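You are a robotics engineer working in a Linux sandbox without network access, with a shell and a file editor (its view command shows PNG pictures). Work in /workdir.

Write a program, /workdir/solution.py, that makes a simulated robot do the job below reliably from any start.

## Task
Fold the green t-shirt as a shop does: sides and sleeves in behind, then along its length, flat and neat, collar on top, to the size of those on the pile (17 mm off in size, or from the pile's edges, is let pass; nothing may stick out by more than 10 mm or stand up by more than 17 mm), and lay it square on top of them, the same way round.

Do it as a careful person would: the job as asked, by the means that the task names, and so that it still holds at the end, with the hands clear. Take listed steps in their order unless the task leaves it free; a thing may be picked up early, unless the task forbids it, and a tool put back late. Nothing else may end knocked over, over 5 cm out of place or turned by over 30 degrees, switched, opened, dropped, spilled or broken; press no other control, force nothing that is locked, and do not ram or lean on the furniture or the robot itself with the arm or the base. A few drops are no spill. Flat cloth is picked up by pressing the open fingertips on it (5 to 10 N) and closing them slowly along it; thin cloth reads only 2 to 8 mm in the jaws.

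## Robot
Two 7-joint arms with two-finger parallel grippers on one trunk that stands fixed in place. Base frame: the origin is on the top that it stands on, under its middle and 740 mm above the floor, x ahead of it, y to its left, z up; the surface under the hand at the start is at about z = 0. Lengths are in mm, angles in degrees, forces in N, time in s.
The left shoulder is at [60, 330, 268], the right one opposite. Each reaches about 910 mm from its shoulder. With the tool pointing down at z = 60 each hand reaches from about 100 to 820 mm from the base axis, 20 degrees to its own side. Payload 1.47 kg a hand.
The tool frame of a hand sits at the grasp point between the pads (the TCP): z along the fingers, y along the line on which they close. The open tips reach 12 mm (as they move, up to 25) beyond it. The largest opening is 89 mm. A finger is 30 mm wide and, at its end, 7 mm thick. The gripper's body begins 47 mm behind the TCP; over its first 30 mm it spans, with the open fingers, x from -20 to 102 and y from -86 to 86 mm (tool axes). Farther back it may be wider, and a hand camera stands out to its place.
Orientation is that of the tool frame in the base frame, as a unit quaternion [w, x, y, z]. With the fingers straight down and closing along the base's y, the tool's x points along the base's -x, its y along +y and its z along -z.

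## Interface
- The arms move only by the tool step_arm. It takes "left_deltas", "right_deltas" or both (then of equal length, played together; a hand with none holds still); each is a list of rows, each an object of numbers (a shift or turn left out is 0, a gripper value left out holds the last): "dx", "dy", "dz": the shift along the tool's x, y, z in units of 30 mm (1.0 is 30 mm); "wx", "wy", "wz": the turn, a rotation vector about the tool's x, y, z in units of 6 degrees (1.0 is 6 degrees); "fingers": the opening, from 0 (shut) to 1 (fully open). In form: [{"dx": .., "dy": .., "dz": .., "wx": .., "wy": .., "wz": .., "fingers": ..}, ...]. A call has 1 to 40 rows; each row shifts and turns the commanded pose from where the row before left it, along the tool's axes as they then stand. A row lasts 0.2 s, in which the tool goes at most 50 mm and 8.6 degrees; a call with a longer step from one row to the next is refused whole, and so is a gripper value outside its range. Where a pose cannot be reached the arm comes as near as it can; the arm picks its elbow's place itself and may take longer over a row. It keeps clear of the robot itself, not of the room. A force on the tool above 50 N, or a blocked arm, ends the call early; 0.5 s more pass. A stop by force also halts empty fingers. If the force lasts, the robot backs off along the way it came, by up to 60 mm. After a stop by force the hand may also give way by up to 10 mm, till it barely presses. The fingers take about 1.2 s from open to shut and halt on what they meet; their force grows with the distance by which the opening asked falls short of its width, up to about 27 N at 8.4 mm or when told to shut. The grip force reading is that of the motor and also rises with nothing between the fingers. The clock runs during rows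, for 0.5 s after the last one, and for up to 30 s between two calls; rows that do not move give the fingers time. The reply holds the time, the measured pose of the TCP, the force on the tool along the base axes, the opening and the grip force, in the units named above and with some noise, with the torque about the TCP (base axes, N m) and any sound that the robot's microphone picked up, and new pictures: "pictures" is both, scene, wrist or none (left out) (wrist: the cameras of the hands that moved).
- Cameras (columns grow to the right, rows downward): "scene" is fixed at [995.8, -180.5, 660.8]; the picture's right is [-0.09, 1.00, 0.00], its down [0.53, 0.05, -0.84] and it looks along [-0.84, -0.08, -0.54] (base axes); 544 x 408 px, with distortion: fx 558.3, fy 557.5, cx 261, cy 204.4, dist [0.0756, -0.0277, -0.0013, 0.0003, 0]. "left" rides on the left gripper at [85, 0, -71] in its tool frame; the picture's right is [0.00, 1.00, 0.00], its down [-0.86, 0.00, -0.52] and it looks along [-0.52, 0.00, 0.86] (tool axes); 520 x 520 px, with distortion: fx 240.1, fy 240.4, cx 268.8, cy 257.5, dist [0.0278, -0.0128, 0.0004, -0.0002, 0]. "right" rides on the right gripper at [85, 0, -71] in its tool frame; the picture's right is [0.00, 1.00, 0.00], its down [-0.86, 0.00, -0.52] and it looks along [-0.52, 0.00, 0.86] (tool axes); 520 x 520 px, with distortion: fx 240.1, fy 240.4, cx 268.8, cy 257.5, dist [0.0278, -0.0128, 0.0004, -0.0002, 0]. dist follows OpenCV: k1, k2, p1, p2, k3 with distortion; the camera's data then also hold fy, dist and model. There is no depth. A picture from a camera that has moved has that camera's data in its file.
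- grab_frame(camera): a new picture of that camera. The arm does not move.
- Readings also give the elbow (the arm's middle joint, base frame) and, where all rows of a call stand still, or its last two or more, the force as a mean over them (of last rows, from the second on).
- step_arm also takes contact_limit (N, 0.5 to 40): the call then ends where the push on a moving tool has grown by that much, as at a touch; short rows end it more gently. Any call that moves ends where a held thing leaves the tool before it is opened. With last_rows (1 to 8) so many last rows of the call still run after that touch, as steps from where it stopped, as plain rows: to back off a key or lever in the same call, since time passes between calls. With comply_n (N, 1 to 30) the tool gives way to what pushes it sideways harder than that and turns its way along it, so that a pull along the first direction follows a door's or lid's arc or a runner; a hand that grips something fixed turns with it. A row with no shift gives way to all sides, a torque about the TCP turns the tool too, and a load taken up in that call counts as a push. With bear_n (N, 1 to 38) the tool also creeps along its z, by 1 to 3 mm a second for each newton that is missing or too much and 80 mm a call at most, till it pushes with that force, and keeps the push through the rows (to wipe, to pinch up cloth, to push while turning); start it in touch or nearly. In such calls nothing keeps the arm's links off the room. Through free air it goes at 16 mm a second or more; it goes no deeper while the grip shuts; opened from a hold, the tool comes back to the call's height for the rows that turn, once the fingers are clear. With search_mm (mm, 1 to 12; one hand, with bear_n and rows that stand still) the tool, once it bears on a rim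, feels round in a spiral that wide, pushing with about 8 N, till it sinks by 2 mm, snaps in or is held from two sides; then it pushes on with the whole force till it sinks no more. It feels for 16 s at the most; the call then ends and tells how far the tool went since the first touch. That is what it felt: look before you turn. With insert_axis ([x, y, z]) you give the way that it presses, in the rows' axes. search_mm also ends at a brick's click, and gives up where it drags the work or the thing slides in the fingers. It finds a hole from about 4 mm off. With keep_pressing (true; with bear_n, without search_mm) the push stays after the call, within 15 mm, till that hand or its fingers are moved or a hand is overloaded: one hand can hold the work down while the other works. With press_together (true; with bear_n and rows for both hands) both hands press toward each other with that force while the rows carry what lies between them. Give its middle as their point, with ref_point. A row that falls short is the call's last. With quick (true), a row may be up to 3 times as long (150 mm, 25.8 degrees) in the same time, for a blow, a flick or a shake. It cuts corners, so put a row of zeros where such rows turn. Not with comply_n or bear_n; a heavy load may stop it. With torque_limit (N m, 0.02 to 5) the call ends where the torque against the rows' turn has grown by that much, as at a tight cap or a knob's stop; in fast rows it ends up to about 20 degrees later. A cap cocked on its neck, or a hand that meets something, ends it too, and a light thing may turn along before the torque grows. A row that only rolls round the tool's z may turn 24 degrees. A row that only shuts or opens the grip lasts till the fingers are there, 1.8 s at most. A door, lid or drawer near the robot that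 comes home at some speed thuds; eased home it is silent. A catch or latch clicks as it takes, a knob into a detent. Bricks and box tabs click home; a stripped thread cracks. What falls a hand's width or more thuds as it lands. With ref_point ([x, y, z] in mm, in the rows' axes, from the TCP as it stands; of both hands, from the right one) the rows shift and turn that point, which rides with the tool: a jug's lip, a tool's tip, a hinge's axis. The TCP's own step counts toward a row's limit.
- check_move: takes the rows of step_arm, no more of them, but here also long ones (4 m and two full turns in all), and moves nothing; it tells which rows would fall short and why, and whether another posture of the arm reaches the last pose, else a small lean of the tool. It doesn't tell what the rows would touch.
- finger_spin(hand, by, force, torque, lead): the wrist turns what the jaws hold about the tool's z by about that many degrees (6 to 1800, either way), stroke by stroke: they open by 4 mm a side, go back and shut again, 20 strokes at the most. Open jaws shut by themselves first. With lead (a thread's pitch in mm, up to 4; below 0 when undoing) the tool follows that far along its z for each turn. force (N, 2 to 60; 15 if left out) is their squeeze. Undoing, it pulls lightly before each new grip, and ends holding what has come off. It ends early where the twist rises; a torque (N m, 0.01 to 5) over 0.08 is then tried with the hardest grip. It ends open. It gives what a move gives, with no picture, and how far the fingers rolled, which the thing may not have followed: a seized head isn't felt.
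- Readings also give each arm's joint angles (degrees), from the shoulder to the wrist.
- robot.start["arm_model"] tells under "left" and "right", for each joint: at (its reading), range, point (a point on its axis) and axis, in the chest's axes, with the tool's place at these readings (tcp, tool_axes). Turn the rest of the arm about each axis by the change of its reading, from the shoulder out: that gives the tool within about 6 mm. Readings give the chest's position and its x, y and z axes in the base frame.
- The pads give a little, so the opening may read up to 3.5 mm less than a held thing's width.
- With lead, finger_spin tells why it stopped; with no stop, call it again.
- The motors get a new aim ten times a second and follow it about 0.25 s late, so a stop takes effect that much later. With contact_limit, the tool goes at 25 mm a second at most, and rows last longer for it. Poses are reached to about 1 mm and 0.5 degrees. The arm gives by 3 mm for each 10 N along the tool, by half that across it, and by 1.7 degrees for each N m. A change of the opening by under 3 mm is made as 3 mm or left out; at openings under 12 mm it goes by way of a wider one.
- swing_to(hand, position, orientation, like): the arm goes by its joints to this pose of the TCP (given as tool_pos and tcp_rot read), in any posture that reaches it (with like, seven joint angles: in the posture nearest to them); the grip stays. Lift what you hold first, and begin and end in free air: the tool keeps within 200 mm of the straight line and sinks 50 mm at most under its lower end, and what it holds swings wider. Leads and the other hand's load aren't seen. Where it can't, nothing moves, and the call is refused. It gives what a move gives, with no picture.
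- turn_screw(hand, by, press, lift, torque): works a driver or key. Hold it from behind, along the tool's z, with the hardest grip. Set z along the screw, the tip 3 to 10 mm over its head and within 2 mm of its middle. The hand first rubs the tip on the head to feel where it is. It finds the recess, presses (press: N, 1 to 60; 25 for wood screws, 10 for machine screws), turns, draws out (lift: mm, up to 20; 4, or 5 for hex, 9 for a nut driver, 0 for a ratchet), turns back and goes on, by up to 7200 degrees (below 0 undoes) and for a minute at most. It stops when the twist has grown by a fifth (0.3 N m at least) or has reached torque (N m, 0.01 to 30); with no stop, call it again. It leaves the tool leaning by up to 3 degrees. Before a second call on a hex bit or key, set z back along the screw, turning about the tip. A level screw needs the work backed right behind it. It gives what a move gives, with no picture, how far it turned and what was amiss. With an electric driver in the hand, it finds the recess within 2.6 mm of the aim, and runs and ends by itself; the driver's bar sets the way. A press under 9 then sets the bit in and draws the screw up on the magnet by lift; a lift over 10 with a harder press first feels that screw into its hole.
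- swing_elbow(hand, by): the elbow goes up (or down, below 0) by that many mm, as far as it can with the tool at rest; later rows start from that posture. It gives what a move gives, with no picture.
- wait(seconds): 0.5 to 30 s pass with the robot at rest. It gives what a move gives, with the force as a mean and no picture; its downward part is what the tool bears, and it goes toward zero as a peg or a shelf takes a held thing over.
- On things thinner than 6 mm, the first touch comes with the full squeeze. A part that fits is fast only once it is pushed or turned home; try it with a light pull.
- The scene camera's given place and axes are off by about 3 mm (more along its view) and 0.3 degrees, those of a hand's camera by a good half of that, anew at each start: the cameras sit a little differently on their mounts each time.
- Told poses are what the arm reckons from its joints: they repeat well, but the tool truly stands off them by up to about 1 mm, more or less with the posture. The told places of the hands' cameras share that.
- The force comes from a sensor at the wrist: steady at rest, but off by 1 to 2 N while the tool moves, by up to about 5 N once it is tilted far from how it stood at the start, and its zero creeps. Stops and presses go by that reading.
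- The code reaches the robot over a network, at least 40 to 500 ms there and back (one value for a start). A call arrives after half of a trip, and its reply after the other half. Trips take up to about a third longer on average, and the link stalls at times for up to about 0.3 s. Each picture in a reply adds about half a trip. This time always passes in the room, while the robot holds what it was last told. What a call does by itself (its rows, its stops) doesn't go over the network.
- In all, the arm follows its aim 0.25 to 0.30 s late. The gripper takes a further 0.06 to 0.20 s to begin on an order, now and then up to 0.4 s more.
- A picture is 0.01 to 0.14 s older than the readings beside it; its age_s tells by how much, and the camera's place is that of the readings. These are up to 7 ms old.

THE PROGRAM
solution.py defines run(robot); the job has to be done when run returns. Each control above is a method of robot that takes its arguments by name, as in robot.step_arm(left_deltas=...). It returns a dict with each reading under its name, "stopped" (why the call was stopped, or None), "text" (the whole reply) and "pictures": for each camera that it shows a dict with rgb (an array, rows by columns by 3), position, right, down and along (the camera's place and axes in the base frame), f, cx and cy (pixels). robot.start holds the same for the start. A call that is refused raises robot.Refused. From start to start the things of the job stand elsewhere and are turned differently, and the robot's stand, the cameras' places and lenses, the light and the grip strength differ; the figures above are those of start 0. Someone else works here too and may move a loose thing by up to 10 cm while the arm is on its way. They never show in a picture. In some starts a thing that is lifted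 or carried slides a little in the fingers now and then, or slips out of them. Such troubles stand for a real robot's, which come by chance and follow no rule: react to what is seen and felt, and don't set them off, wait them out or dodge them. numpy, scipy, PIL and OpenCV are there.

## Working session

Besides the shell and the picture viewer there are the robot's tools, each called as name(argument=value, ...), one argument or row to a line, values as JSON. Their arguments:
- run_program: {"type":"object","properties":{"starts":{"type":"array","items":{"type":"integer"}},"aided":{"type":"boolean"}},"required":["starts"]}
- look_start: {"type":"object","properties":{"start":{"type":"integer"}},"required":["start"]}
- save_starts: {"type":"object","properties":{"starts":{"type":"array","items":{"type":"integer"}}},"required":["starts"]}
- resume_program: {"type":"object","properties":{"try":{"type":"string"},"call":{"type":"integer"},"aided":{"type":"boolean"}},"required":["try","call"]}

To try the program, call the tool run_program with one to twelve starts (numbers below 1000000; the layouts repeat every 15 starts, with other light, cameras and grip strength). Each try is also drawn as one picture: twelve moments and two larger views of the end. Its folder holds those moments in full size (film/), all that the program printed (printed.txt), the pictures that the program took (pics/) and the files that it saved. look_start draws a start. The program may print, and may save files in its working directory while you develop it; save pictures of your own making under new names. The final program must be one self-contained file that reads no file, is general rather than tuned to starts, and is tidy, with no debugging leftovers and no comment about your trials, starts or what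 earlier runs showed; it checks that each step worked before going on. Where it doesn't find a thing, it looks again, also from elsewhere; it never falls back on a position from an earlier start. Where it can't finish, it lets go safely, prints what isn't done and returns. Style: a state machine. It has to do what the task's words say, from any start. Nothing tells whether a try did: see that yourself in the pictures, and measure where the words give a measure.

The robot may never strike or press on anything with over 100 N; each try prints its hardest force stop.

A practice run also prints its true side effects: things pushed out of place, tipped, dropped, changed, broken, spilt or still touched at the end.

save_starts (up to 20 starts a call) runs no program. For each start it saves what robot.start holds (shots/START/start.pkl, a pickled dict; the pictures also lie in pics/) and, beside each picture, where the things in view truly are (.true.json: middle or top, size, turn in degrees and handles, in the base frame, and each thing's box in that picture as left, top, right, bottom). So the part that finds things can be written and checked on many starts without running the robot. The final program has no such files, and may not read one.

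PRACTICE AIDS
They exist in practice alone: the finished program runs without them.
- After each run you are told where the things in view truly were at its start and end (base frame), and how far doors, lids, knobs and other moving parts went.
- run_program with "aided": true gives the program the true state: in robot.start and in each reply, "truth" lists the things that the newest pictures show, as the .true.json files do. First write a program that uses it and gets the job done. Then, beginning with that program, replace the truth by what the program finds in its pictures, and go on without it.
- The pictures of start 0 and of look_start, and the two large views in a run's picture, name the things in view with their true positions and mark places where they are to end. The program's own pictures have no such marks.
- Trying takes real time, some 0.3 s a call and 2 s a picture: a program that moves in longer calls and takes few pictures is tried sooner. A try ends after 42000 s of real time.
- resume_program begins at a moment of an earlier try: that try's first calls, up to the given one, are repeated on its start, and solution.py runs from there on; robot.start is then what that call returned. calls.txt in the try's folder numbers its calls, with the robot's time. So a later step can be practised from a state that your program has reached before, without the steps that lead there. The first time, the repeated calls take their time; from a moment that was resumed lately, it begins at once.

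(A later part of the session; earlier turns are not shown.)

```bash
cd /workdir; mkdir -p dev; cat > dev/lib0.py <<'E'
import time
import numpy as np
import cv2
from scipy.spatial.transform import Rotation as Rot

UP = np.array([0.0, 0.0, 1.0])
HANDS = ("left", "right")


def unit(v):
    v = np.asarray(v, float)
    return v / np.linalg.norm(v)


def v3(xy, z=0.0):
    return np.array([xy[0], xy[1], z], float)


def heading(deg):
    return np.array([np.cos(np.radians(deg)), np.sin(np.radians(deg)), 0.0])


def down(cam_deg, lean_to=None, lean=0.0):
    """Tool pointing down with its x (camera side) at that heading; fingers leaned toward lean_to."""
    x = heading(cam_deg)
    R = np.column_stack([x, np.cross(-UP, x), -UP])
    if lean:
        R = Rot.from_rotvec(np.radians(lean) * unit(np.cross(-UP, v3(lean_to)))).as_matrix() @ R
    return R


class Bot:
    def __init__(self, robot):
        self.r = robot
        self.last = robot.start
        self.t0 = time.time()

    def take(self, rep):
        self.last = {**self.last, **rep}
        return rep

    def pose(self, h):
        w, x, y, z = self.last[h + "_tcp_rot"]
        return np.array(self.last[h + "_tool_pos"], float), Rot.from_quat([x, y, z, w]).as_matrix()

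    def rows(self, h, path, start=None):
        p, R = start or self.pose(h)
        out = []
        for q, S, f in path:
            d = R.T @ (q - p) / 30
            w = np.degrees(Rot.from_matrix(R.T @ S).as_rotvec()) / 6
            row = dict(zip(("dx", "dy", "dz", "wx", "wy", "wz"), map(float, (*d, *w))))
            if f is not None:
                row["fingers"] = float(np.clip(f / 89.0, 0, 1))
            out.append(row)
            p, R = q, S
        return out

    def play(self, paths, pictures=None, **kw):
        rows = {h: self.rows(h, p) for h, p in paths.items()}
        n = len(next(iter(rows.values())))
        for i in range(0, n, 40):
            a = {h + "_deltas": r[i:i + 40] for h, r in rows.items()}
            if pictures and i + 40 >= n:
                a["pictures"] = pictures
            rep = self.take(self.r.step_arm(**a, **kw))
            if rep["stopped"]:
                print("   stopped:", rep["stopped"])
                break
        return rep

    def go(self, goals, step=40.0, turn=8.0, gap=None, **kw):
        n = 1
        info = {}
        for h, (q, S) in goals.items():
            p, R = self.pose(h)
            S = R if S is None else S
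            w = Rot.from_matrix(R.T @ S).as_rotvec()
            info[h] = (p, R, np.asarray(q, float), w)
            n = max(n, int(np.ceil(np.linalg.norm(q - p) / step)), int(np.ceil(np.degrees(np.linalg.norm(w)) / turn)))
        paths = {h: [(p + (q - p) * k / n, R @ Rot.from_rotvec(w * k / n).as_matrix(), gap) for k in range(1, n + 1)]
                 for h, (p, R, q, w) in info.items()}
        return self.play(paths, **kw)

    def log(self, tag):
        s = f"[{self.last['clock']:.1f} | {time.time()-self.t0:.0f}s] {tag}"
        for h in HANDS:
            s += f"\n     {h[0]} {self.last[h+'_tool_pos']} F{self.last[h+'_ft_force']} gap {self.last[h+'_finger_gap']} grip {self.last[h+'_finger_force']} q{np.round(self.last[h+'_joint angles']).astype(int).tolist()}"
        print(s)
E
cat > dev/e1.py <<'E'

def run(robot):
    b = Bot(robot)
    print(robot.start.get("truth"))
    # look from above with the left hand
    b.go({"left": (np.array([430., 150, 400]), down(180, [-1, 0], 25))}, pictures="wrist")
    b.log("look")
    print(b.last["text"])
    # right hand: pinch near far hem corner
    P = np.array([450., -120, 0])
    b.go({"right": (P + 60 * UP, down(180))}, gap=40, pictures="wrist")
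    b.log("above")
    b.go({"right": (P + 30 * UP, None)})
    r = b.go({"right": (P + 0 * UP, None)}, step=3, contact_limit=4)
    b.log("touch")
    print(r["text"])
    rows = [{"fingers": 40 / 89}] * 3 + [{"fingers": f / 89} for f in np.linspace(40, 0, 12)] + [{"fingers": 0}] * 3
    r = b.take(robot.step_arm(right_deltas=rows, bear_n=7, pictures="both"))
    b.log("pinched")
    print(r["text"])
    b.go({"right": (P + 60 * UP, None)}, step=15, pictures="both")
    b.log("lifted")
    robot.grab_frame(camera="left")
    b.go({"right": (P + np.array([-50, 100, 250]), None)}, step=25, pictures="both")
    b.log("lifted")
    r = robot.grab_frame(camera="left")
    print(r.keys(), r["text"], r.get("truth"))
    b.log("end")
E
cat dev/lib0.py dev/e1.py > solution.py
```

```text
(no output)
```

run_program(
  starts=[5],
  aided=true,
)

```text
start 5: the program ran to its end; ended at 19 s after 9 calls; force stops 0; side effects: wt tee is still touched; picture: runs/003_start5/film.png
truly, at the start (base frame, mm): green t-shirt middle [308.0, 81.0, 2.0], its own corners (two of the hem, then the upper outer ends) [[149.0, -155.0, 2.0], [481.0, -145.0, 2.0], [556.0, 204.0, 3.0], [52.0, 188.0, 3.0]], the middle of its top edge [301.0, 284.0, 2.0], 100% lying open; folded blue t-shirt middle [194.0, 510.0, 31.0], turned -87.0 degrees; folded yellow t-shirt middle [207.0, 505.0, 10.0], turned -89.0 degrees
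truly, at the end (base frame, mm): green t-shirt middle [317.0, 85.0, 47.0], its own corners (two of the hem, then the upper outer ends) [[314.0, -98.0, 2.0], [428.0, -32.0, 217.0], [556.0, 142.0, 1.0], [67.0, 179.0, 3.0]], the middle of its top edge [322.0, 260.0, 2.0], 72% lying open
0.3, 134.5, 6.1, 29.2, -156.2]
right_elbow: [169.1, -254.1, 534.0]
right joints allow a turn about the tool's z of: [360.0, -20.0]
chest position: [0.0, -0.2, 268.0]
chest axes: [[1.0, 0.0, 0.0], [0.0, 1.0, 0.0], [0.0, 0.0, 1.0]]
stopped in row 4 (right hand): the force on the tool changed by as much as was asked; the commanded pose now lies on the row's line, as far along as the tool got
[15.2 | 85s] pinched
     l [429.6, 150.2, 400.6] F[-0.5, 0.1, 0.2] gap 88.8 grip 0.0 q[35, 10, -18, 75, 12, 119, -159]
     r [451.5, -120.0, 27.5] F[-0.6, -1.0, 6.6] gap 4.0 grip 10.2 q[39, 17, -10, 134, 6, 30, -156]
clock: 15.2
left_tool_pos: [429.6, 150.2, 400.6]
left_tcp_rot: [-0.217, -0.002, 0.976, 0.0]
left_ft_force: [-0.5, 0.1, 0.2]
left_mean force: [-0.51, 0.12, 0.14]
left_torque: [-0.01, -0.09, -0.01]
left_finger_gap: 88.8
left_finger_force: 0.0
left_joint angles: [35.1, 10.5, -17.7, 74.9, 11.7, 118.8, -159.3]
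left_elbow: [153.1, 284.0, 547.1]
right_tool_pos: [451.5, -120.0, 27.5]
right_tcp_rot: [-0.001, -0.001, 1.0, -0.002]
right_ft_force: [-0.6, -1.0, 6.6]
right_mean force: [-0.49, -1.04, 6.84]
right_torque: [-0.04, 0.02, 0.0]
right_finger_gap: 4.0
right_finger_force: 10.2
right_joint angles: [38.8, 16.6, -10.2, 134.1, 5.5, 29.8, -155.8]
right_elbow: [169.8, -253.9, 534.0]
right joints allow a turn about the tool's z of: [360.0, -70.0]
chest position: [0.0, -0.2, 268.0]
chest axes: [[1.0, 0.0, 0.0001], [0.0, 1.0, 0.0], [-0.0001, 0.0, 1.0]]
[16.5 | 96s] lifted
     l [429.6, 150.1, 400.6] F[-0.5, -0.1, 0.1] gap 88.8 grip 0.1 q[35, 10, -18, 75, 12, 119, -159]
     r [447.8, -120.5, 56.2] F[-0.4, 0.2, 0.0] gap 4.0 grip 9.8 q[39, 12, -10, 134, 4, 34, -154]
[19.1 | 114s] lifted
     l [429.6, 150.2, 400.6] F[-0.6, 0.2, 0.2] gap 88.8 grip 0.2 q[35, 10, -18, 75, 12, 119, -159]
     r [400.2, -20.1, 250.5] F[-0.2, -0.1, -0.5] gap 4.0 grip 10.1 q[45, -2, -3, 116, 0, 67, -138]
dict_keys(['stopped', 'text', 'taken', 'truth', 'pictures']) taken [{'name': 'green t-shirt', 'centre': [317.0, 85.0, 47.0], 'corners': [[269.0, 278.0, 2.0], [60.0, 169.0, 3.0], [314.0, -98.0, 2.0], [559.0, 130.0, 2.0]], 'top_z': 238.0, 'own_corners': [[314.0, -98.0, 2.0], [428.0, -32.0, 217.0], [556.0, 142.0, 1.0], [67.0, 179.0, 3.0]], 'lies_open': 0.72, 'neck': [322.0, 260.0, 2.0]}]
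[19.1 | 115s] end
     l [429.6, 150.2, 400.6] F[-0.6, 0.2, 0.2] gap 88.8 grip 0.2 q[35, 10, -18, 75, 12, 119, -159]
     r [400.2, -20.1, 250.5] F[-0.2, -0.1, -0.5] gap 4.0 grip 10.1 q[45, -2, -3, 116, 0, 67, -138]
```

```bash
cd /workdir; ls runs/003_start5 runs/003_start5/*/; cat runs/003_start5/calls.txt; head -c 5000 runs/003_start5/printed.txt
```

```text
runs/003_start5:
calls.txt
film
film.png
pics
printed.txt
solution.py

runs/003_start5/film/:
00_0s.png
01_0s.png
02_6s.png
03_6s.png
04_15s.png
05_15s.png
06_17s.png
07_17s.png
08_19s.png
09_19s.png
10_19s.png
11_19s.png

runs/003_start5/pics/:
000_left.json
000_left.png
000_right.json
000_right.png
000_scene.json
000_scene.png
001_left.json
001_left.png
002_right.json
002_right.png
006_right.json
006_right.png
006_scene.json
006_scene.png
007_right.json
007_right.png
007_scene.json
007_scene.png
008_left.json
008_left.png
009_right.json
009_right.png
009_scene.json
009_scene.png
010_left.json
010_left.png
1 1.6 s step_arm
2 3.7 s step_arm
3 4.5 s step_arm
4 5.8 s step_arm
5 15.2 s step_arm
6 16.5 s step_arm
7 16.6 s grab_frame
8 19.1 s step_arm
9 19.2 s grab_frame
[{'name': 'green t-shirt', 'centre': [308.0, 81.0, 2.0], 'corners': [[556.0, 204.0, 3.0], [52.0, 188.0, 3.0], [149.0, -155.0, 2.0], [481.0, -145.0, 2.0]], 'top_z': 9.0, 'own_corners': [[149.0, -155.0, 2.0], [481.0, -145.0, 2.0], [556.0, 204.0, 3.0], [52.0, 188.0, 3.0]], 'lies_open': 1.0, 'neck': [301.0, 284.0, 2.0]}, {'name': 'folded blue t-shirt', 'centre': [194.0, 510.0, 31.0], 'size': [189.0, 229.0, 21.0], 'yaw': -87.0, 'tilt': 0, 'foot_top_z': [21.0, 42.0]}, {'name': 'folded yellow t-shirt', 'centre': [207.0, 505.0, 10.0], 'size': [189.0, 229.0, 21.0], 'yaw': -89.0, 'tilt': 0, 'foot_top_z': [-2.0, 22.0]}]
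[1.6 | 2s] look
     l [429.7, 149.8, 400.5] F[-0.4, 0.0, 0.3] gap 88.8 grip 0.1 q[35, 10, -18, 75, 12, 119, -159]
     r [381.1, -89.9, 313.7] F[0.1, 0.0, -0.1] gap 88.8 grip 0.0 q[46, -15, -8, 119, -2, 77, -141]
clock: 1.6
left_tool_pos: [429.7, 149.8, 400.5]
left_tcp_rot: [-0.216, -0.001, 0.976, 0.001]
left_ft_force: [-0.4, 0.0, 0.3]
left_torque: [-0.01, -0.08, 0.0]
left_finger_gap: 88.8
left_finger_force: 0.1
left_joint angles: [35.3, 10.4, -17.7, 75.0, 11.6, 118.6, -159.2]
left_elbow: [153.1, 284.0, 547.1]
right_tool_pos: [381.1, -89.9, 313.7]
right_tcp_rot: [0.0, 0.0, 1.0, 0.0]
right_ft_force: [0.1, 0.0, -0.1]
right_torque: [0.0, 0.02, 0.0]
right_finger_gap: 88.8
right_finger_force: 0.0
right_joint angles: [46.0, -15.4, -8.1, 118.6, -2.2, 76.6, -141.2]
right_elbow: [45.9, -354.9, 563.7]
left joints allow a turn about the tool's z of: [10.0, -340.0]
chest position: [0.0, -0.2, 268.0]
chest axes: [[1.0, -0.0001, 0.0], [0.0001, 1.0, 0.0], [0.0, 0.0, 1.0]]
[3.7 | 3s] above
     l [429.6, 150.2, 400.6] F[-0.4, 0.2, 0.0] gap 88.8 grip 0.0 q[35, 10, -18, 75, 12, 119, -159]
     r [449.7, -119.5, 59.9] F[0.0, -0.1, -0.1] gap 39.6 grip 0.1 q[40, 12, -12, 134, 4, 34, -155]
   stopped: stopped in row 4 (right hand): the force on the tool changed by as much as was asked; the commanded pose now lies on the row's line, as far along as the tool got
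[5.8 | 16s] touch
     l [429.6, 150.2, 400.6] F[-0.5, 0.1, 0.1] gap 88.8 grip 0.0 q[35, 10, -18, 75, 12, 119, -159]
     r [451.0, -119.7, 27.6] F[0.3, 0.2, 2.0] gap 39.6 grip 0.5 q[39, 16, -10, 134, 6, 29, -156]
clock: 5.8
left_tool_pos: [429.6, 150.2, 400.6]
left_tcp_rot: [-0.217, -0.002, 0.976, 0.0]
left_ft_force: [-0.5, 0.1, 0.1]
left_torque: [-0.02, -0.08, -0.01]
left_finger_gap: 88.8
left_finger_force: 0.0
left_joint angles: [35.1, 10.5, -17.7, 74.9, 11.7, 118.8, -159.3]
left_elbow: [153.1, 284.0, 547.1]
right_tool_pos: [451.0, -119.7, 27.6]
right_tcp_rot: [0.002, 0.0, 1.0, 0.002]
right_ft_force: [0.3, 0.2, 2.0]
right_torque: [-0.03, 0.01, 0.0]
right_finger_gap: 39.6
right_finger_force: 0.5
right_joint angles: [39.0, 16.4, -10.3, 134.5, 6.1, 29.2, -156.2]
right_elbow: [169.1, -254.1, 534.0]
right joints allow a turn about the tool's z of: [360.0, -20.0]
chest position: [0.0, -0.2, 268.0]
chest axes: [[1.0, 0.0, 0.0], [0.0, 1.0, 0.0], [0.0, 0.0, 1.0]]
stopped in row 4 (right hand): the force on the tool changed by as much as was asked; the commanded pose now lies on the row's line, as far along as the tool got
[15.2 | 85s] pinched
     l [429.6, 150.2, 400.6] F[-0.5, 0.1, 0.2] gap 88.8 grip 0.0 q[35, 10, -18, 75, 12, 119, -159]
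     r [451.5, -120.0, 27.5] F[-0.6, -1.0, 6.6] gap 4.0 grip 10.2 q[39, 17, -10, 134, 6, 30, -156]
clock: 15.2
left_tool_pos: [429.6, 150.2, 400.6]
left_tcp_rot: [-0.217, -0.002, 0.976, 0.0]
left_ft_force: [-0.5, 0.1, 0.2]
left_mean force: [-0.51, 0.12, 0.14]
left_torque: [-0.01, -0.09, -0.01]
left_finger_gap: 88.8
left_finger_force: 0.0
left_joint angles: [35.1, 10.5, -17.7, 74.9, 11.7, 118.8, -159.3]
left_elbow: [153.1, 284.0, 547.1]
right_tool_pos: [451.5, -120.0, 27.5]
right_tcp_rot: [-0.001, -0.001, 1.0, -0.002]
right_ft_force: [-0.6, -1.0, 6.6]
right_mean force: [-0.49, -1.04, 6.84]
right_torque: [-0.04, 0.02, 0.0]
right_finger_gap: 4.0
right_finger_force: 10.2
right_joint angles: [38.8, 16.6, -10.2, 134.1, 5.5, 29.8, -155.8]
right_elbow: [169.8, -253.9, 534.0]
right joints allow a turn about the tool's z of: [360.0, -70.0]
chest position: [0.0, -0.2, 268.0]
chest axes: [[1.0, 0.0, 0.0001], [0.0, 1.0, 0.0], [-0.0001, 0.0, 1.0]]
[16.5 | 96s] lifted
     l [429.6, 150.1, 400.6] F[-0.5, -0.1, 0.1] gap 88.8 grip 0.1 q[35, 10, -18, 75, 12, 119, -159]
     r [447.8, -120.5, 56.2] F[-0.4, 0.2, 0.0] gap 4.0 grip 9.8 q[39, 12, -10, 134, 4, 34, -154]
[19.1 | 114s] lifted
     l [429.6, 150.2, 400.6] F[-0.6, 0.2, 0.2] gap 88.8 grip 0.2 q[35, 10, -18, 75, 12, 119, -159]
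     r [400.2, -20.1, 250.5] F[-0.2, -0.1, -0.5] gap 4.0 grip 10.1 q[45, -2, -3, 116, 0, 67, -138]
dict_keys(['stopped', 'text', 'taken', 'truth', 'pictures']) taken [{'name': 'green t-shirt', 'centre': [317.0, 85.0, 47.0], 'corners': [[269.0, 278.0, 2.0], [60.0, 169.0, 3.0], [314.0, -98.0, 2.0], [559.0, 130.0, 2.0]], 'top_z': 238.0, 'own_corners': [[314.0, -98.0, 2.0], [428.0, -32.0, 217.0], [556.0, 142.0, 1.0], [67.0, 179.0, 3.0]], 'lies_open': 0.72, 'neck': [322.0, 260.0, 2.
```

View /workdir/runs/003_start5/film.png

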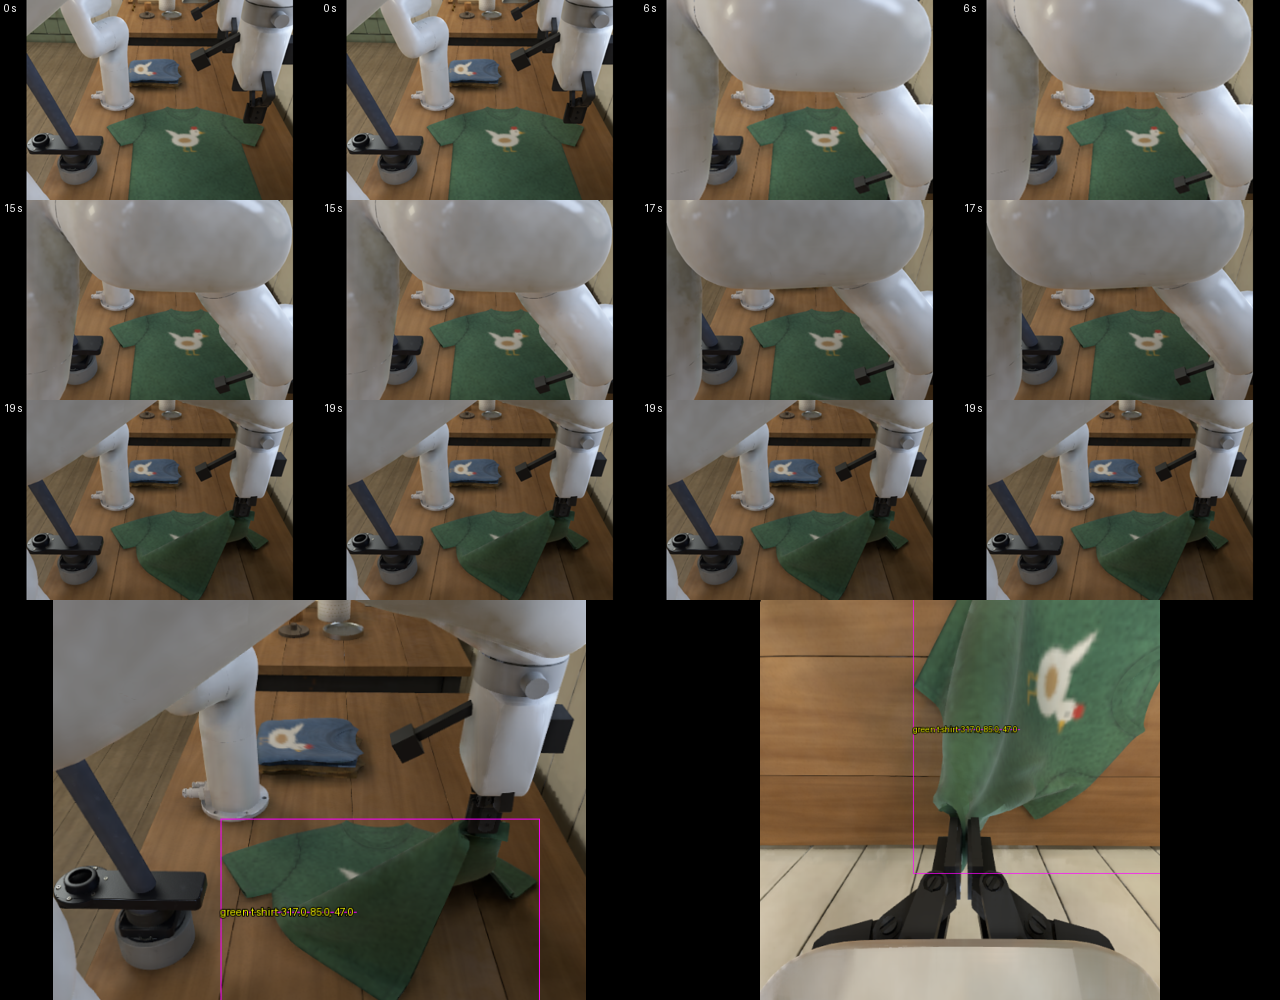

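```bash
cd /workdir; cat > tmp/sheet.py <<'E'
import sys, cv2, numpy as np, os
# usage: sheet.py out cols size files...
out, cols, size = sys.argv[1], int(sys.argv[2]), int(sys.argv[3])
ims=[]
for f in sys.argv[4:]:
    im=cv2.imread(f); s=size/max(im.shape[:2]); im=cv2.resize(im,None,fx=s,fy=s,interpolation=cv2.INTER_AREA if s<1 else cv2.INTER_CUBIC)
    c=np.zeros((size,size,3),np.uint8); c[:im.shape[0],:im.shape[1]]=im[:size,:size]
    cv2.putText(c,os.path.basename(f)[:-4],(4,16),0,0.5,(0,255,255),1); ims.append(c)
while len(ims)%cols: ims.append(np.zeros_like(ims[0]))
cv2.imwrite(out,np.vstack([np.hstack(ims[i:i+cols]) for i in range(0,len(ims),cols)]))
E
cd runs/003_start5/pics; python3 ../../../tmp/sheet.py ../../../tmp/s.png 3 480 001_left.png 002_right.png 006_right.png 007_right.png 008_left.png 010_left.png
```

```text
(no output)
```

View /workdir/tmp/s.png

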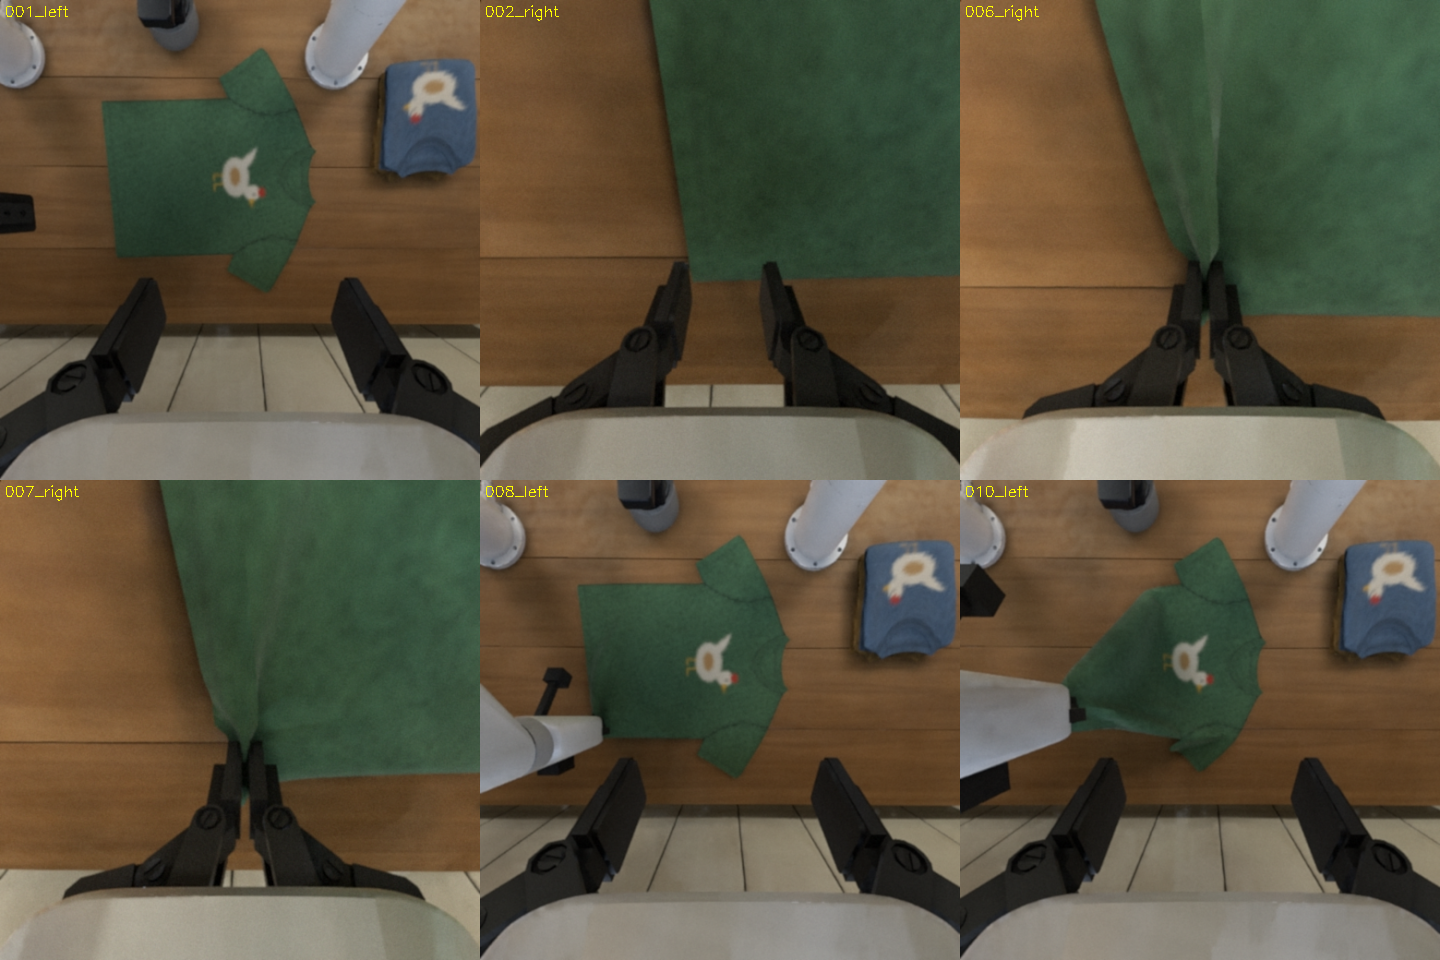

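```bash
cd /workdir; which gcc cc g++ clang tcc rustc go; python3 -m pip list 2>/dev/null | head -40; cat > dev/vis0.py <<'E'
import json, numpy as np, cv2
def load(path):
    d=json.load(open(path.replace('.png','.json')))
    d['rgb']=cv2.imread(path)[...,::-1].copy()
    return d
def project(pic,P):
    d=np.asarray(P,float)-np.asarray(pic['position'])
    z=d@np.asarray(pic['along']); zz=np.maximum(z,1e-6)
    x=d@np.asarray(pic['right'])/zz; y=d@np.asarray(pic['down'])/zz
    k1,k2,p1,p2,k3=pic['dist']; r2=np.minimum(x*x+y*y,4); g=1+k1*r2+k2*r2**2+k3*r2**3
    u=pic['cx']+pic['f']*(x*g+2*p1*x*y+p2*(r2+2*x*x)); v=pic['cy']+pic['fy']*(y*g+p1*(r2+2*y*y)+2*p2*x*y)
    bad=(z<=1)|(r2>=4)
    return np.where(bad,-9,u),np.where(bad,-9,v)
def top(pic,x0=-200,x1=900,y0=-800,y1=800,res=2,z=3):
    X,Y=np.meshgrid(np.arange(x1,x0,-res),np.arange(y1,y0,-res),indexing='ij')
    u,v=project(pic,np.stack([X,Y,np.full(X.shape,z)],-1))
    return cv2.remap(pic['rgb'],u.astype('f'),v.astype('f'),cv2.INTER_CUBIC)
E
cat > tmp/t.py <<'E'
import sys; sys.path.insert(0,'dev')
from vis0 import *
p=load('runs/003_start5/pics/001_left.png')
im=top(p,-150,750,-450,700,1).copy()
for x in range(-100,750,100): cv2.line(im,(0,750-x),(1150,750-x),(255,255,255),1); cv2.putText(im,str(x),(0,750-x),0,.5,(255,255,0))
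for y in range(-400,700,100): cv2.line(im,(700-y,0),(700-y,900),(255,255,255),1); cv2.putText(im,str(y),(700-y,12),0,.5,(255,255,0))
for x,y in [[149.0, -155.0], [481.0, -145.0], [556.0, 204.0], [52.0, 188.0],[301,284]]: cv2.circle(im,(int(700-y),int(750-x)),3,(255,0,0),-1)
cv2.imwrite('tmp/s.png',im[...,::-1])
E
python3 tmp/t.py
```

```text
which: no gcc in (/usr/local/sbin:/usr/local/bin:/usr/sbin:/usr/bin:/sbin:/bin)
which: no cc in (/usr/local/sbin:/usr/local/bin:/usr/sbin:/usr/bin:/sbin:/bin)
which: no g++ in (/usr/local/sbin:/usr/local/bin:/usr/sbin:/usr/bin:/sbin:/bin)
which: no clang in (/usr/local/sbin:/usr/local/bin:/usr/sbin:/usr/bin:/sbin:/bin)
which: no tcc in (/usr/local/sbin:/usr/local/bin:/usr/sbin:/usr/bin:/sbin:/bin)
which: no rustc in (/usr/local/sbin:/usr/local/bin:/usr/sbin:/usr/bin:/sbin:/bin)
which: no go in (/usr/local/sbin:/usr/local/bin:/usr/sbin:/usr/bin:/sbin:/bin)
```

View /workdir/tmp/s.png

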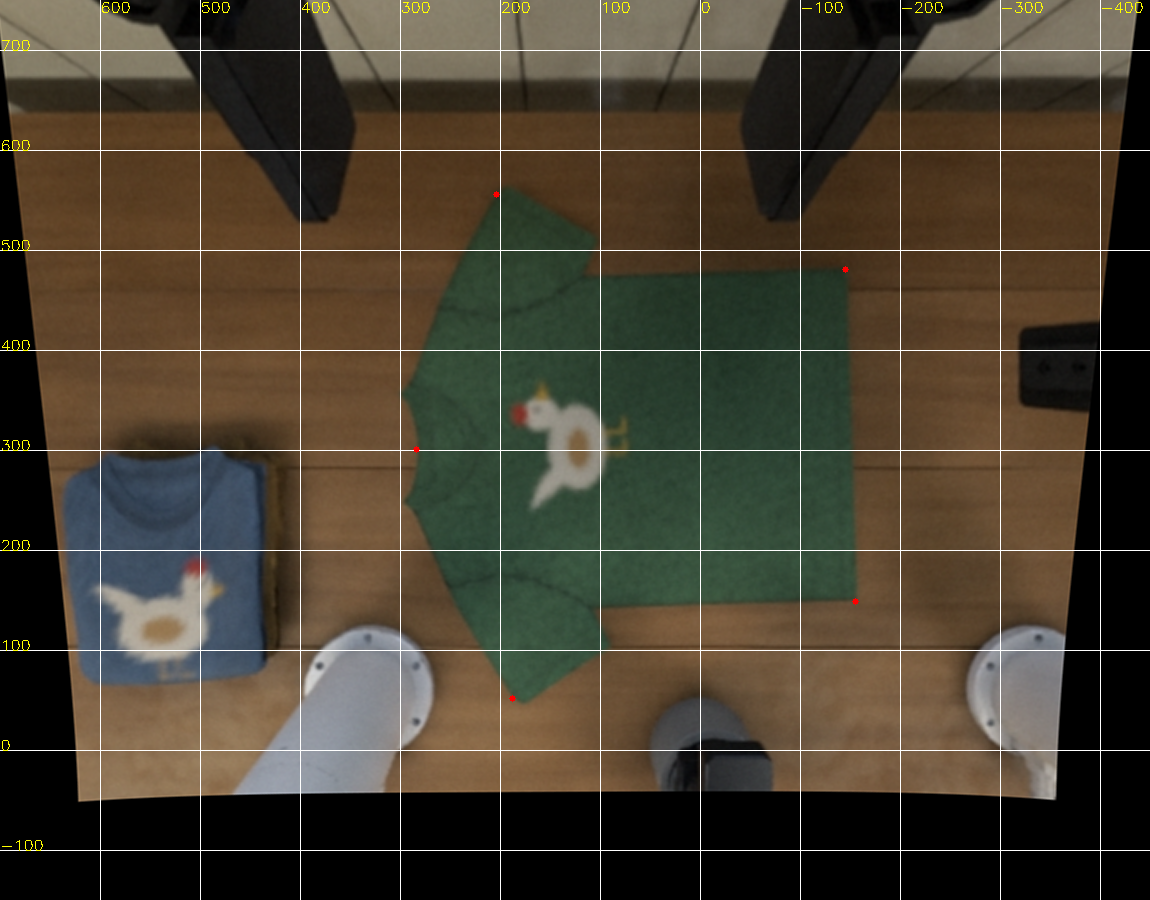

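```bash
cd /workdir; cat > dev/lib1.py <<'E'
import time
import numpy as np
import cv2
from scipy.spatial.transform import Rotation as Rot

UP = np.array([0.0, 0.0, 1.0])
HANDS = ("left", "right")
TIP = 24.5
BASE = {"left": np.array([60.0, 330, 0]), "right": np.array([60.0, -330, 0])}


def unit(v):
    v = np.asarray(v, float)
    return v / np.linalg.norm(v)


def v3(xy, z=0.0):
    return np.array([xy[0], xy[1], z], float)


def heading(deg):
    return np.array([np.cos(np.radians(deg)), np.sin(np.radians(deg)), 0.0])


def bearing(v):
    return float(np.degrees(np.arctan2(v[1], v[0])))


def wrap(a):
    return (a + 180) % 360 - 180


def pose(tip, yaw, lean=(0, 0)):
    """[tip xyz, heading of the camera side, lean of the fingers (xy, degrees)]"""
    return np.array([*tip, yaw, lean[0], lean[1]], float)


def frame(p):
    x = heading(p[3])
    R = Rot.from_rotvec(np.radians([p[5], -p[4], 0]) * 1.0).as_matrix() @ np.column_stack([x, np.cross(-UP, x), -UP])
    return p[:3] - TIP * R[:, 2], R


class Bot:
    def __init__(self, robot):
        self.r = robot
        self.last = robot.start
        self.t0 = time.time()

    def take(self, rep):
        self.last = {**self.last, **rep}
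        return rep

    def tool(self, h):
        w, x, y, z = self.last[h + "_tcp_rot"]
        return np.array(self.last[h + "_tool_pos"], float), Rot.from_quat([x, y, z, w]).as_matrix()

    def pose(self, h):
        p, R = self.tool(h)
        z = R[:, 2]
        s = np.hypot(z[0], z[1])
        lean = z[:2] / max(s, 1e-9) * np.degrees(np.arctan2(s, -z[2]))
        x = Rot.from_rotvec(np.radians([lean[1], -lean[0], 0])).as_matrix().T @ R[:, 0]
        guess = bearing(p - BASE[h]) + self.last[h + "_joint angles"][6] * (1 if h == "left" else -1)
        return pose(p + TIP * z, guess + wrap(bearing(x) - guess), lean)

    def yaw_for(self, h, tip, yaw):
        a = bearing(tip - BASE[h])
        return a + wrap(yaw - a)

    def rows(self, h, path, gaps):
        p, R = self.tool(h)
        out = []
        for ps, f in zip(path, gaps):
            q, S = frame(ps)
            d = R.T @ (q - p) / 30
            w = np.degrees(Rot.from_matrix(R.T @ S).as_rotvec()) / 6
            row = dict(zip(("dx", "dy", "dz", "wx", "wy", "wz"), map(float, (*d, *w))))
            if f is not None:
                row["fingers"] = float(np.clip(f / 89.0, 0, 1))
            out.append(row)
            p, R = q, S
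        return out

    def go(self, ways, step=40.0, turn=8.0, gap=None, pictures=None, **kw):
        """ways: hand -> list of poses (equal lengths)"""
        ways = {h: np.vstack([self.pose(h), w]) for h, w in ways.items()}
        cost = 0
        for w in ways.values():
            fr = [frame(p)[0] for p in w]
            d = np.diff(w, axis=0)
            cost = np.maximum(cost, np.maximum(np.maximum(np.linalg.norm(d[:, :3], axis=1), np.linalg.norm(np.diff(fr, axis=0), axis=1)) / step,
                                               np.linalg.norm(d[:, 3:], axis=1) / turn))
        s = np.concatenate([[0], np.cumsum(cost + 1e-6)])
        n = int(np.ceil(s[-1]))
        at = np.linspace(0, s[-1], n + 1)[1:]
        rows = {h: self.rows(h, np.column_stack([np.interp(at, s, w[:, k]) for k in range(6)]), [gap] * n) for h, w in ways.items()}
        for i in range(0, n, 40):
            a = {h + "_deltas": r[i:i + 40] for h, r in rows.items()}
            if pictures and i + 40 >= n:
                a["pictures"] = pictures
            rep = self.take(self.r.step_arm(**a, **kw))
            if rep["stopped"]:
                print("   stopped:", rep["stopped"])
                break
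        for h, w in ways.items():
            e = self.pose(h) - w[-1]
            if np.linalg.norm(e[:3]) > 4 or np.abs(e[3:]).max() > 3:
                print("   OFF", h, e.round(1), [l for l in rep["text"].split("\n") if "row" in l])
        return rep

    def fingers(self, hands, gaps, **kw):
        return self.take(self.r.step_arm(**{h + "_deltas": [{"fingers": g / 89} if g is not None else {} for g in gaps] for h in hands}, **kw))

    def log(self, tag):
        s = f"[{self.last['clock']:.1f} | {time.time()-self.t0:.0f}s] {tag}"
        for h in HANDS:
            s += f"\n     {h[0]} {self.pose(h).round(1).tolist()} F{self.last[h+'_ft_force']} gap {self.last[h+'_finger_gap']} grip {self.last[h+'_finger_force']} q{np.round(self.last[h+'_joint angles']).astype(int).tolist()}"
        for t in self.last.get("truth") or []:
            if self.last["pictures"] and "green" in t["name"]:
                s += "\n     " + str({k: v for k, v in t.items() if k not in ("name", "box")}).replace(".0", "").replace("'", "")
        print(s)
E
python3 - <<'E'
exec(open('/workdir/dev/lib1.py').read())
print(frame(pose([0,0,0],180,(20,0))))
print(frame(pose([0,0,0],180,(0,20))))
E
```

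```text
(array([-8.37949351,  0.        , 23.02246921]), array([[-9.39692621e-01,  1.15079156e-16,  3.42020143e-01],
       [ 1.22464680e-16,  1.00000000e+00,  0.00000000e+00],
       [-3.42020143e-01,  4.18853874e-17, -9.39692621e-01]]))
(array([ 0.        , -8.37949351, 23.02246921]), array([[-1.00000000e+00,  1.22464680e-16,  0.00000000e+00],
       [ 1.15079156e-16,  9.39692621e-01,  3.42020143e-01],
       [ 4.18853874e-17,  3.42020143e-01, -9.39692621e-01]]))
```

```bash
cd /workdir; cat > dev/e2.py <<'E'

def shirt_truth(rep):
    t = [t for t in rep["truth"] if "green" in t["name"]][0]
    c = np.array(t["own_corners"]); hem = v3((c[0] + c[1]) / 2)
    return hem, unit(v3(t["neck"]) - hem)


def pinch(b, pts, yaws, opening=34, top=4):
    b.go({h: [pose(v3(pts[h], top + 60), yaws[h]), pose(v3(pts[h], top + 4), yaws[h])] for h in pts}, gap=opening)
    b.log("above")
    b.fingers(pts, [opening] * 3, bear_n=7)
    b.log("pressed")
    b.fingers(pts, [26, 18, 10, 0, 0], bear_n=7, pictures="wrist")
    b.log("pinched")


def run(robot):
    b = Bot(robot)
    hem, u = shirt_truth(robot.start)
    out = np.cross(UP, u)
    if out @ (hem + 220 * u) < 0:
        out = -out
    top, low = ("left", "right") if u[1] > 0 else ("right", "left")
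    T = {top: 395, low: 25}
    P = lambda h, s, z, dt=0: hem + (T[h] + dt) * u + s * out + z * UP
    yaws = {h: b.yaw_for(h, P(h, 95, 0), bearing(u) + (0 if h == top or top == "left" else 0) + (180 if h == low and top == "left" else 0)) for h in HANDS}
    print(yaws)
    b.go({h: [pose(P(h, 95, 200), yaws[h])] for h in HANDS}, gap=34)
    pinch(b, {h: P(h, 95, 0) for h in HANDS}, yaws)
    D, DT = 110, (0 if top == "left" else 50)
    st = {top: 3, low: -3}
    way = lambda pts: {h: [pose(P(h, s, z, dt + st[h]), yaws[h], -out[:2] * a) for s, z, a, dt in pts] for h in HANDS}
    b.go(way([(90, 40, 0, 0), (60, 120, 0, DT / 2), (D - 105, 185, 0, DT)]), step=22, pictures="both")
    b.log("lifted 1")
    b.go(way([(D - 50, 155, 10, DT), (D + 10, 95, 25, DT)]), step=20, pictures="both")
    b.log("half 1")
    b.go(way([(D + 50, 35, 40, DT), (D + 88, 14, 40, DT)]), step=20, pictures="both")
    b.log("laid 1")
    b.fingers(HANDS, [22])
    b.go(way([(D + 115, 45, 40, DT), (D + 50, 200, 0, DT)]), step=30, pictures="both")
    b.log("released 1")
    hem = hem + D * out + DT * u
    pinch(b, {h: P(h, -95, 0) for h in HANDS}, yaws)
    out = -out
    b.go(way([(88, 40, 0, 0), (50, 115, 0, 0), (-5, 165, 0, 0), (-65, 182, 0, 0)]), step=22, pictures="both")
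    b.log("lifted 2")
    b.go(way([(-55, 155, 0, 0), (0, 135, 10, 0), (45, 95, 25, 0)]), step=20, pictures="both")
    b.log("half 2")
    b.go(way([(75, 50, 40, 0), (88, 14, 40, 0)]), step=20, pictures="both")
    b.log("laid 2")
    b.fingers(HANDS, [22])
    b.go(way([(115, 45, 40, 0), (50, 200, 0, 0)]), step=30, pictures="both")
    b.log("released 2")
    b.go({top: [pose(hem + 300 * u + 280 * UP, yaws[top], u[:2] * 25)], low: [pose(P(low, 0, 250, -100), yaws[low])]}, gap=89, pictures="both")
    b.log("look")
E
cat dev/lib1.py dev/e2.py > solution.py
```

```text
(no output)
```

run_program(
  starts=[4,11],
  aided=true,
)

```text
start 4: the program ran to its end; ended at 40 s after 18 calls; force stops 0; side effects: none; picture: runs/004_start4/film.png
truly, at the start (base frame, mm): green t-shirt middle [271.0, -152.0, 2.0], its own corners (two of the hem, then the upper outer ends) [[193.0, 122.0, 2.0], [-14.0, -138.0, 2.0], [203.0, -421.0, 3.0], [517.0, -26.0, 3.0]], the middle of its top edge [429.0, -279.0, 2.0], 100% lying open; folded blue t-shirt middle [689.0, -433.0, 31.0], turned 150.0 degrees
truly, at the end (base frame, mm): green t-shirt middle [376.0, -103.0, 7.0], its own corners (two of the hem, then the upper outer ends) [[226.0, 77.0, 2.0], [163.0, -11.0, 2.0], [480.0, -164.0, 5.0], [437.0, -194.0, 1.0]], the middle of its top edge [539.0, -216.0, 2.0], 60% lying open
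neck: [535, -226, 2]}
   OFF right [-1.  -0.2 -4.1 -0.  -0.3 -0.1] []
[30.3 | 258s] lifted 2
     l [254.6, 85.2, 180.1, -38.5, -0.1, 0.4] F[0.8, -0.7, 0.0] gap 3.2 grip 28.6 q[28, -32, 21, 148, 12, 63, 2]
     r [547.8, -151.0, 177.9, -38.6, -0.3, -0.1] F[-0.7, 0.5, -0.3] gap 3.6 grip 28.1 q[-20, 15, 44, 108, -12, 62, 67]
     {centre: [418, -50, 81], corners: [[583, -183, 29], [591, -173, 133], [265, 129, 11], [220, 69, 4]], top_z: 191, own_corners: [[227, 78, 2], [234, 86, 134], [503, -136, 46], [438, -193, 1]], lies_open: 0.25, neck: [573, -172, 79]}
[32.6 | 279s] half 2
     l [186.1, -2.6, 95.2, -38.9, 15.7, 19.3] F[0.9, -0.9, 0.1] gap 3.2 grip 28.4 q[23, 3, 59, 134, -23, 64, 57]
     r [480.0, -236.4, 95.2, -38.8, 15.8, 19.7] F[-1.1, -0.1, -0.2] gap 3.6 grip 27.8 q[-26, -7, 34, 149, 51, 27, 4]
     {centre: [385, -92, 33], corners: [[504, -256, 86], [590, -137, 11], [261, 124, 5], [168, 5, 104]], top_z: 105, own_corners: [[227, 78, 2], [173, 8, 48], [481, -164, 6], [438, -193, 1]], lies_open: 0.46, neck: [546, -211, 19]}
[34.4 | 294s] laid 2
     l [159.5, -35.9, 13.0, -38.5, 24.9, 31.3] F[1.1, -1.3, -0.4] gap 3.2 grip 27.6 q[48, 39, 47, 115, -47, 84, 84]
     r [453.2, -270.3, 14.1, -38.7, 25.1, 31.2] F[-1.0, -0.8, 0.6] gap 3.2 grip 27.9 q[-27, 7, 24, 152, 98, 29, -57]
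     {centre: [376, -103, 7], corners: [[468, -292, 20], [585, -145, 15], [261, 122, 7], [140, -30, 20]], top_z: 25, own_corners: [[226, 78, 2], [159, -11, 2], [480, -164, 5], [437, -194, 1]], lies_open: 0.58, neck: [539, -216, 2]}
[38.1 | 314s] released 2
     l [182.3, -6.7, 201.5, -38.6, 0.1, -0.4] F[0.0, 0.4, 0.6] gap 22.0 grip 0.0 q[26, -29, 39, 138, 20, 66, 14]
     r [477.7, -241.1, 199.5, -38.6, -0.1, 0.0] F[-0.7, 0.5, -0.1] gap 22.4 grip 0.1 q[-43, -13, 51, 126, 11, 63, 42]
     {centre: [376, -103, 7], corners: [[464, -294, 16], [585, -144, 15], [261, 123, 7], [140, -38, 20]], top_z: 23, own_corners: [[226, 77, 2], [163, -11, 2], [480, -164, 5], [437, -194, 1]], lies_open: 0.6, neck: [539, -216, 2]}
[39.6 | 315s] look
     l [139.9, 93.6, 250.0, -38.6, 0.2, 0.2] F[-0.1, -0.2, 0.3] gap 88.4 grip 0.0 q[34, -53, 26, 146, 20, 85, 9]
     r [431.4, -139.3, 279.1, -38.5, 19.8, -15.6] F[-0.7, 0.4, -1.4] gap 88.4 grip 0.1 q[-32, -41, 58, 128, 14, 64, 56]
     {centre: [376, -103, 7], corners: [[464, -294, 16], [585, -144, 15], [261, 123, 7], [140, -38, 20]], top_z: 23, own_corners: [[226, 77, 2], [163, -11, 2], [480, -164, 5], [437, -194, 1]], lies_open: 0.6, neck: [539, -216, 2]}

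start 11: the program ran to its end; ended at 47 s after 18 calls; force stops 0; side effects: none; picture: runs/004_start11/film.png
truly, at the start (base frame, mm): green t-shirt middle [267.0, 66.0, 2.0], its own corners (two of the hem, then the upper outer ends) [[78.0, -147.0, 2.0], [409.0, -181.0, 2.0], [529.0, 155.0, 3.0], [27.0, 206.0, 3.0]], the middle of its top edge [287.0, 268.0, 2.0], 100% lying open; folded blue t-shirt middle [106.0, 528.0, 31.0], turned -109.0 degrees; folded yellow t-shirt middle [112.0, 519.0, 10.0], turned -112.0 degrees
truly, at the end (base frame, mm): green t-shirt middle [359.0, 60.0, 9.0], its own corners (two of the hem, then the upper outer ends) [[302.0, -163.0, 1.0], [401.0, -172.0, 2.0], [355.0, 165.0, 1.0], [417.0, 163.0, 11.0]], the middle of its top edge [351.0, 260.0, 2.0], 43% lying open
 0.8] ["left hand out of reach, approached as far as the arm can: row 2 (row 2: the arm would meet the robot's body; short by 19.0 mm and 5.0 degrees)", "right hand out of reach, approached as far as the arm can: row 2 (row 2: the arm would meet the robot's body; short by 20.0 mm and 5.0 degrees)"]
[42.0 | 442s] laid 2
     l [337.6, 226.3, 79.9, 84.3, 29.9, -3.0] F[0.3, -0.8, -0.1] gap 3.5 grip 27.6 q[41, -44, -35, 181, -80, 25, 163]
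     r [300.8, -147.4, 80.1, -95.9, 29.9, -3.2] F[0.5, 0.9, 0.2] gap 4.0 grip 17.6 q[23, -37, 34, 177, -18, 20, 166]
     {centre: [362, 57, 26], corners: [[348, 277, 73], [293, -169, 91], [413, -176, 2], [442, 231, 13]], top_z: 91, own_corners: [[306, -169, 2], [401, -175, 1], [354, 163, 1], [416, 162, 11]], lies_open: 0.36, neck: [359, 259, 22]}
   OFF left [  -5.3    0.4 -120.     0.    29.9   -3. ] ['left hand out of reach, approached as far as the arm can: row 1 (row 1: joint 4 at its end (1 is at the shoulder); short by 28.0 mm and 4.0 degrees)', "right hand out of reach, approached as far as the arm can: row 1 (row 1: the arm would meet the robot's body; short by 27.0 mm and 4.0 degrees)"]
   OFF right [-5.100e+00  1.000e+00 -1.198e+02 -1.000e-01  2.990e+01 -3.200e+00] ['left hand out of reach, approached as far as the arm can: row 1 (row 1: joint 4 at its end (1 is at the shoulder); short by 28.0 mm and 4.0 degrees)', "right hand out of reach, approached as far as the arm can: row 1 (row 1: the arm would meet the robot's body; short by 27.0 mm and 4.0 degrees)"]
[44.4 | 457s] released 2
     l [337.8, 226.4, 80.0, 84.3, 29.9, -3.0] F[0.4, -0.1, -0.1] gap 21.6 grip 0.0 q[41, -44, -35, 180, -80, 25, 163]
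     r [300.3, -147.1, 80.2, -95.9, 29.9, -3.2] F[0.0, 0.0, 0.3] gap 22.0 grip 0.0 q[24, -37, 34, 177, -18, 20, 166]
     {centre: [359, 60, 9], corners: [[321, 250, 10], [261, -157, 12], [413, -172, 2], [442, 232, 14]], top_z: 34, own_corners: [[302, -163, 1], [401, -172, 2], [355, 165, 1], [417, 163, 11]], lies_open: 0.43, neck: [351, 260, 2]}
[46.5 | 459s] look
     l [382.4, 123.7, 279.7, 84.2, 2.1, 24.6] F[0.6, 0.1, -0.2] gap 88.9 grip 0.1 q[70, -6, -23, 111, -20, 92, 134]
     r [344.6, -250.4, 249.1, -95.5, 0.1, 0.4] F[0.0, -0.1, 0.3] gap 88.4 grip 0.0 q[28, -37, -10, 142, -6, 75, 117]
     {centre: [359, 60, 9], corners: [[321, 250, 10], [261, -157, 12], [413, -172, 2], [442, 232, 14]], top_z: 34, own_corners: [[302, -163, 1], [401, -172, 2], [355, 165, 1], [417, 163, 11]], lies_open: 0.43, neck: [351, 260, 2]}
```

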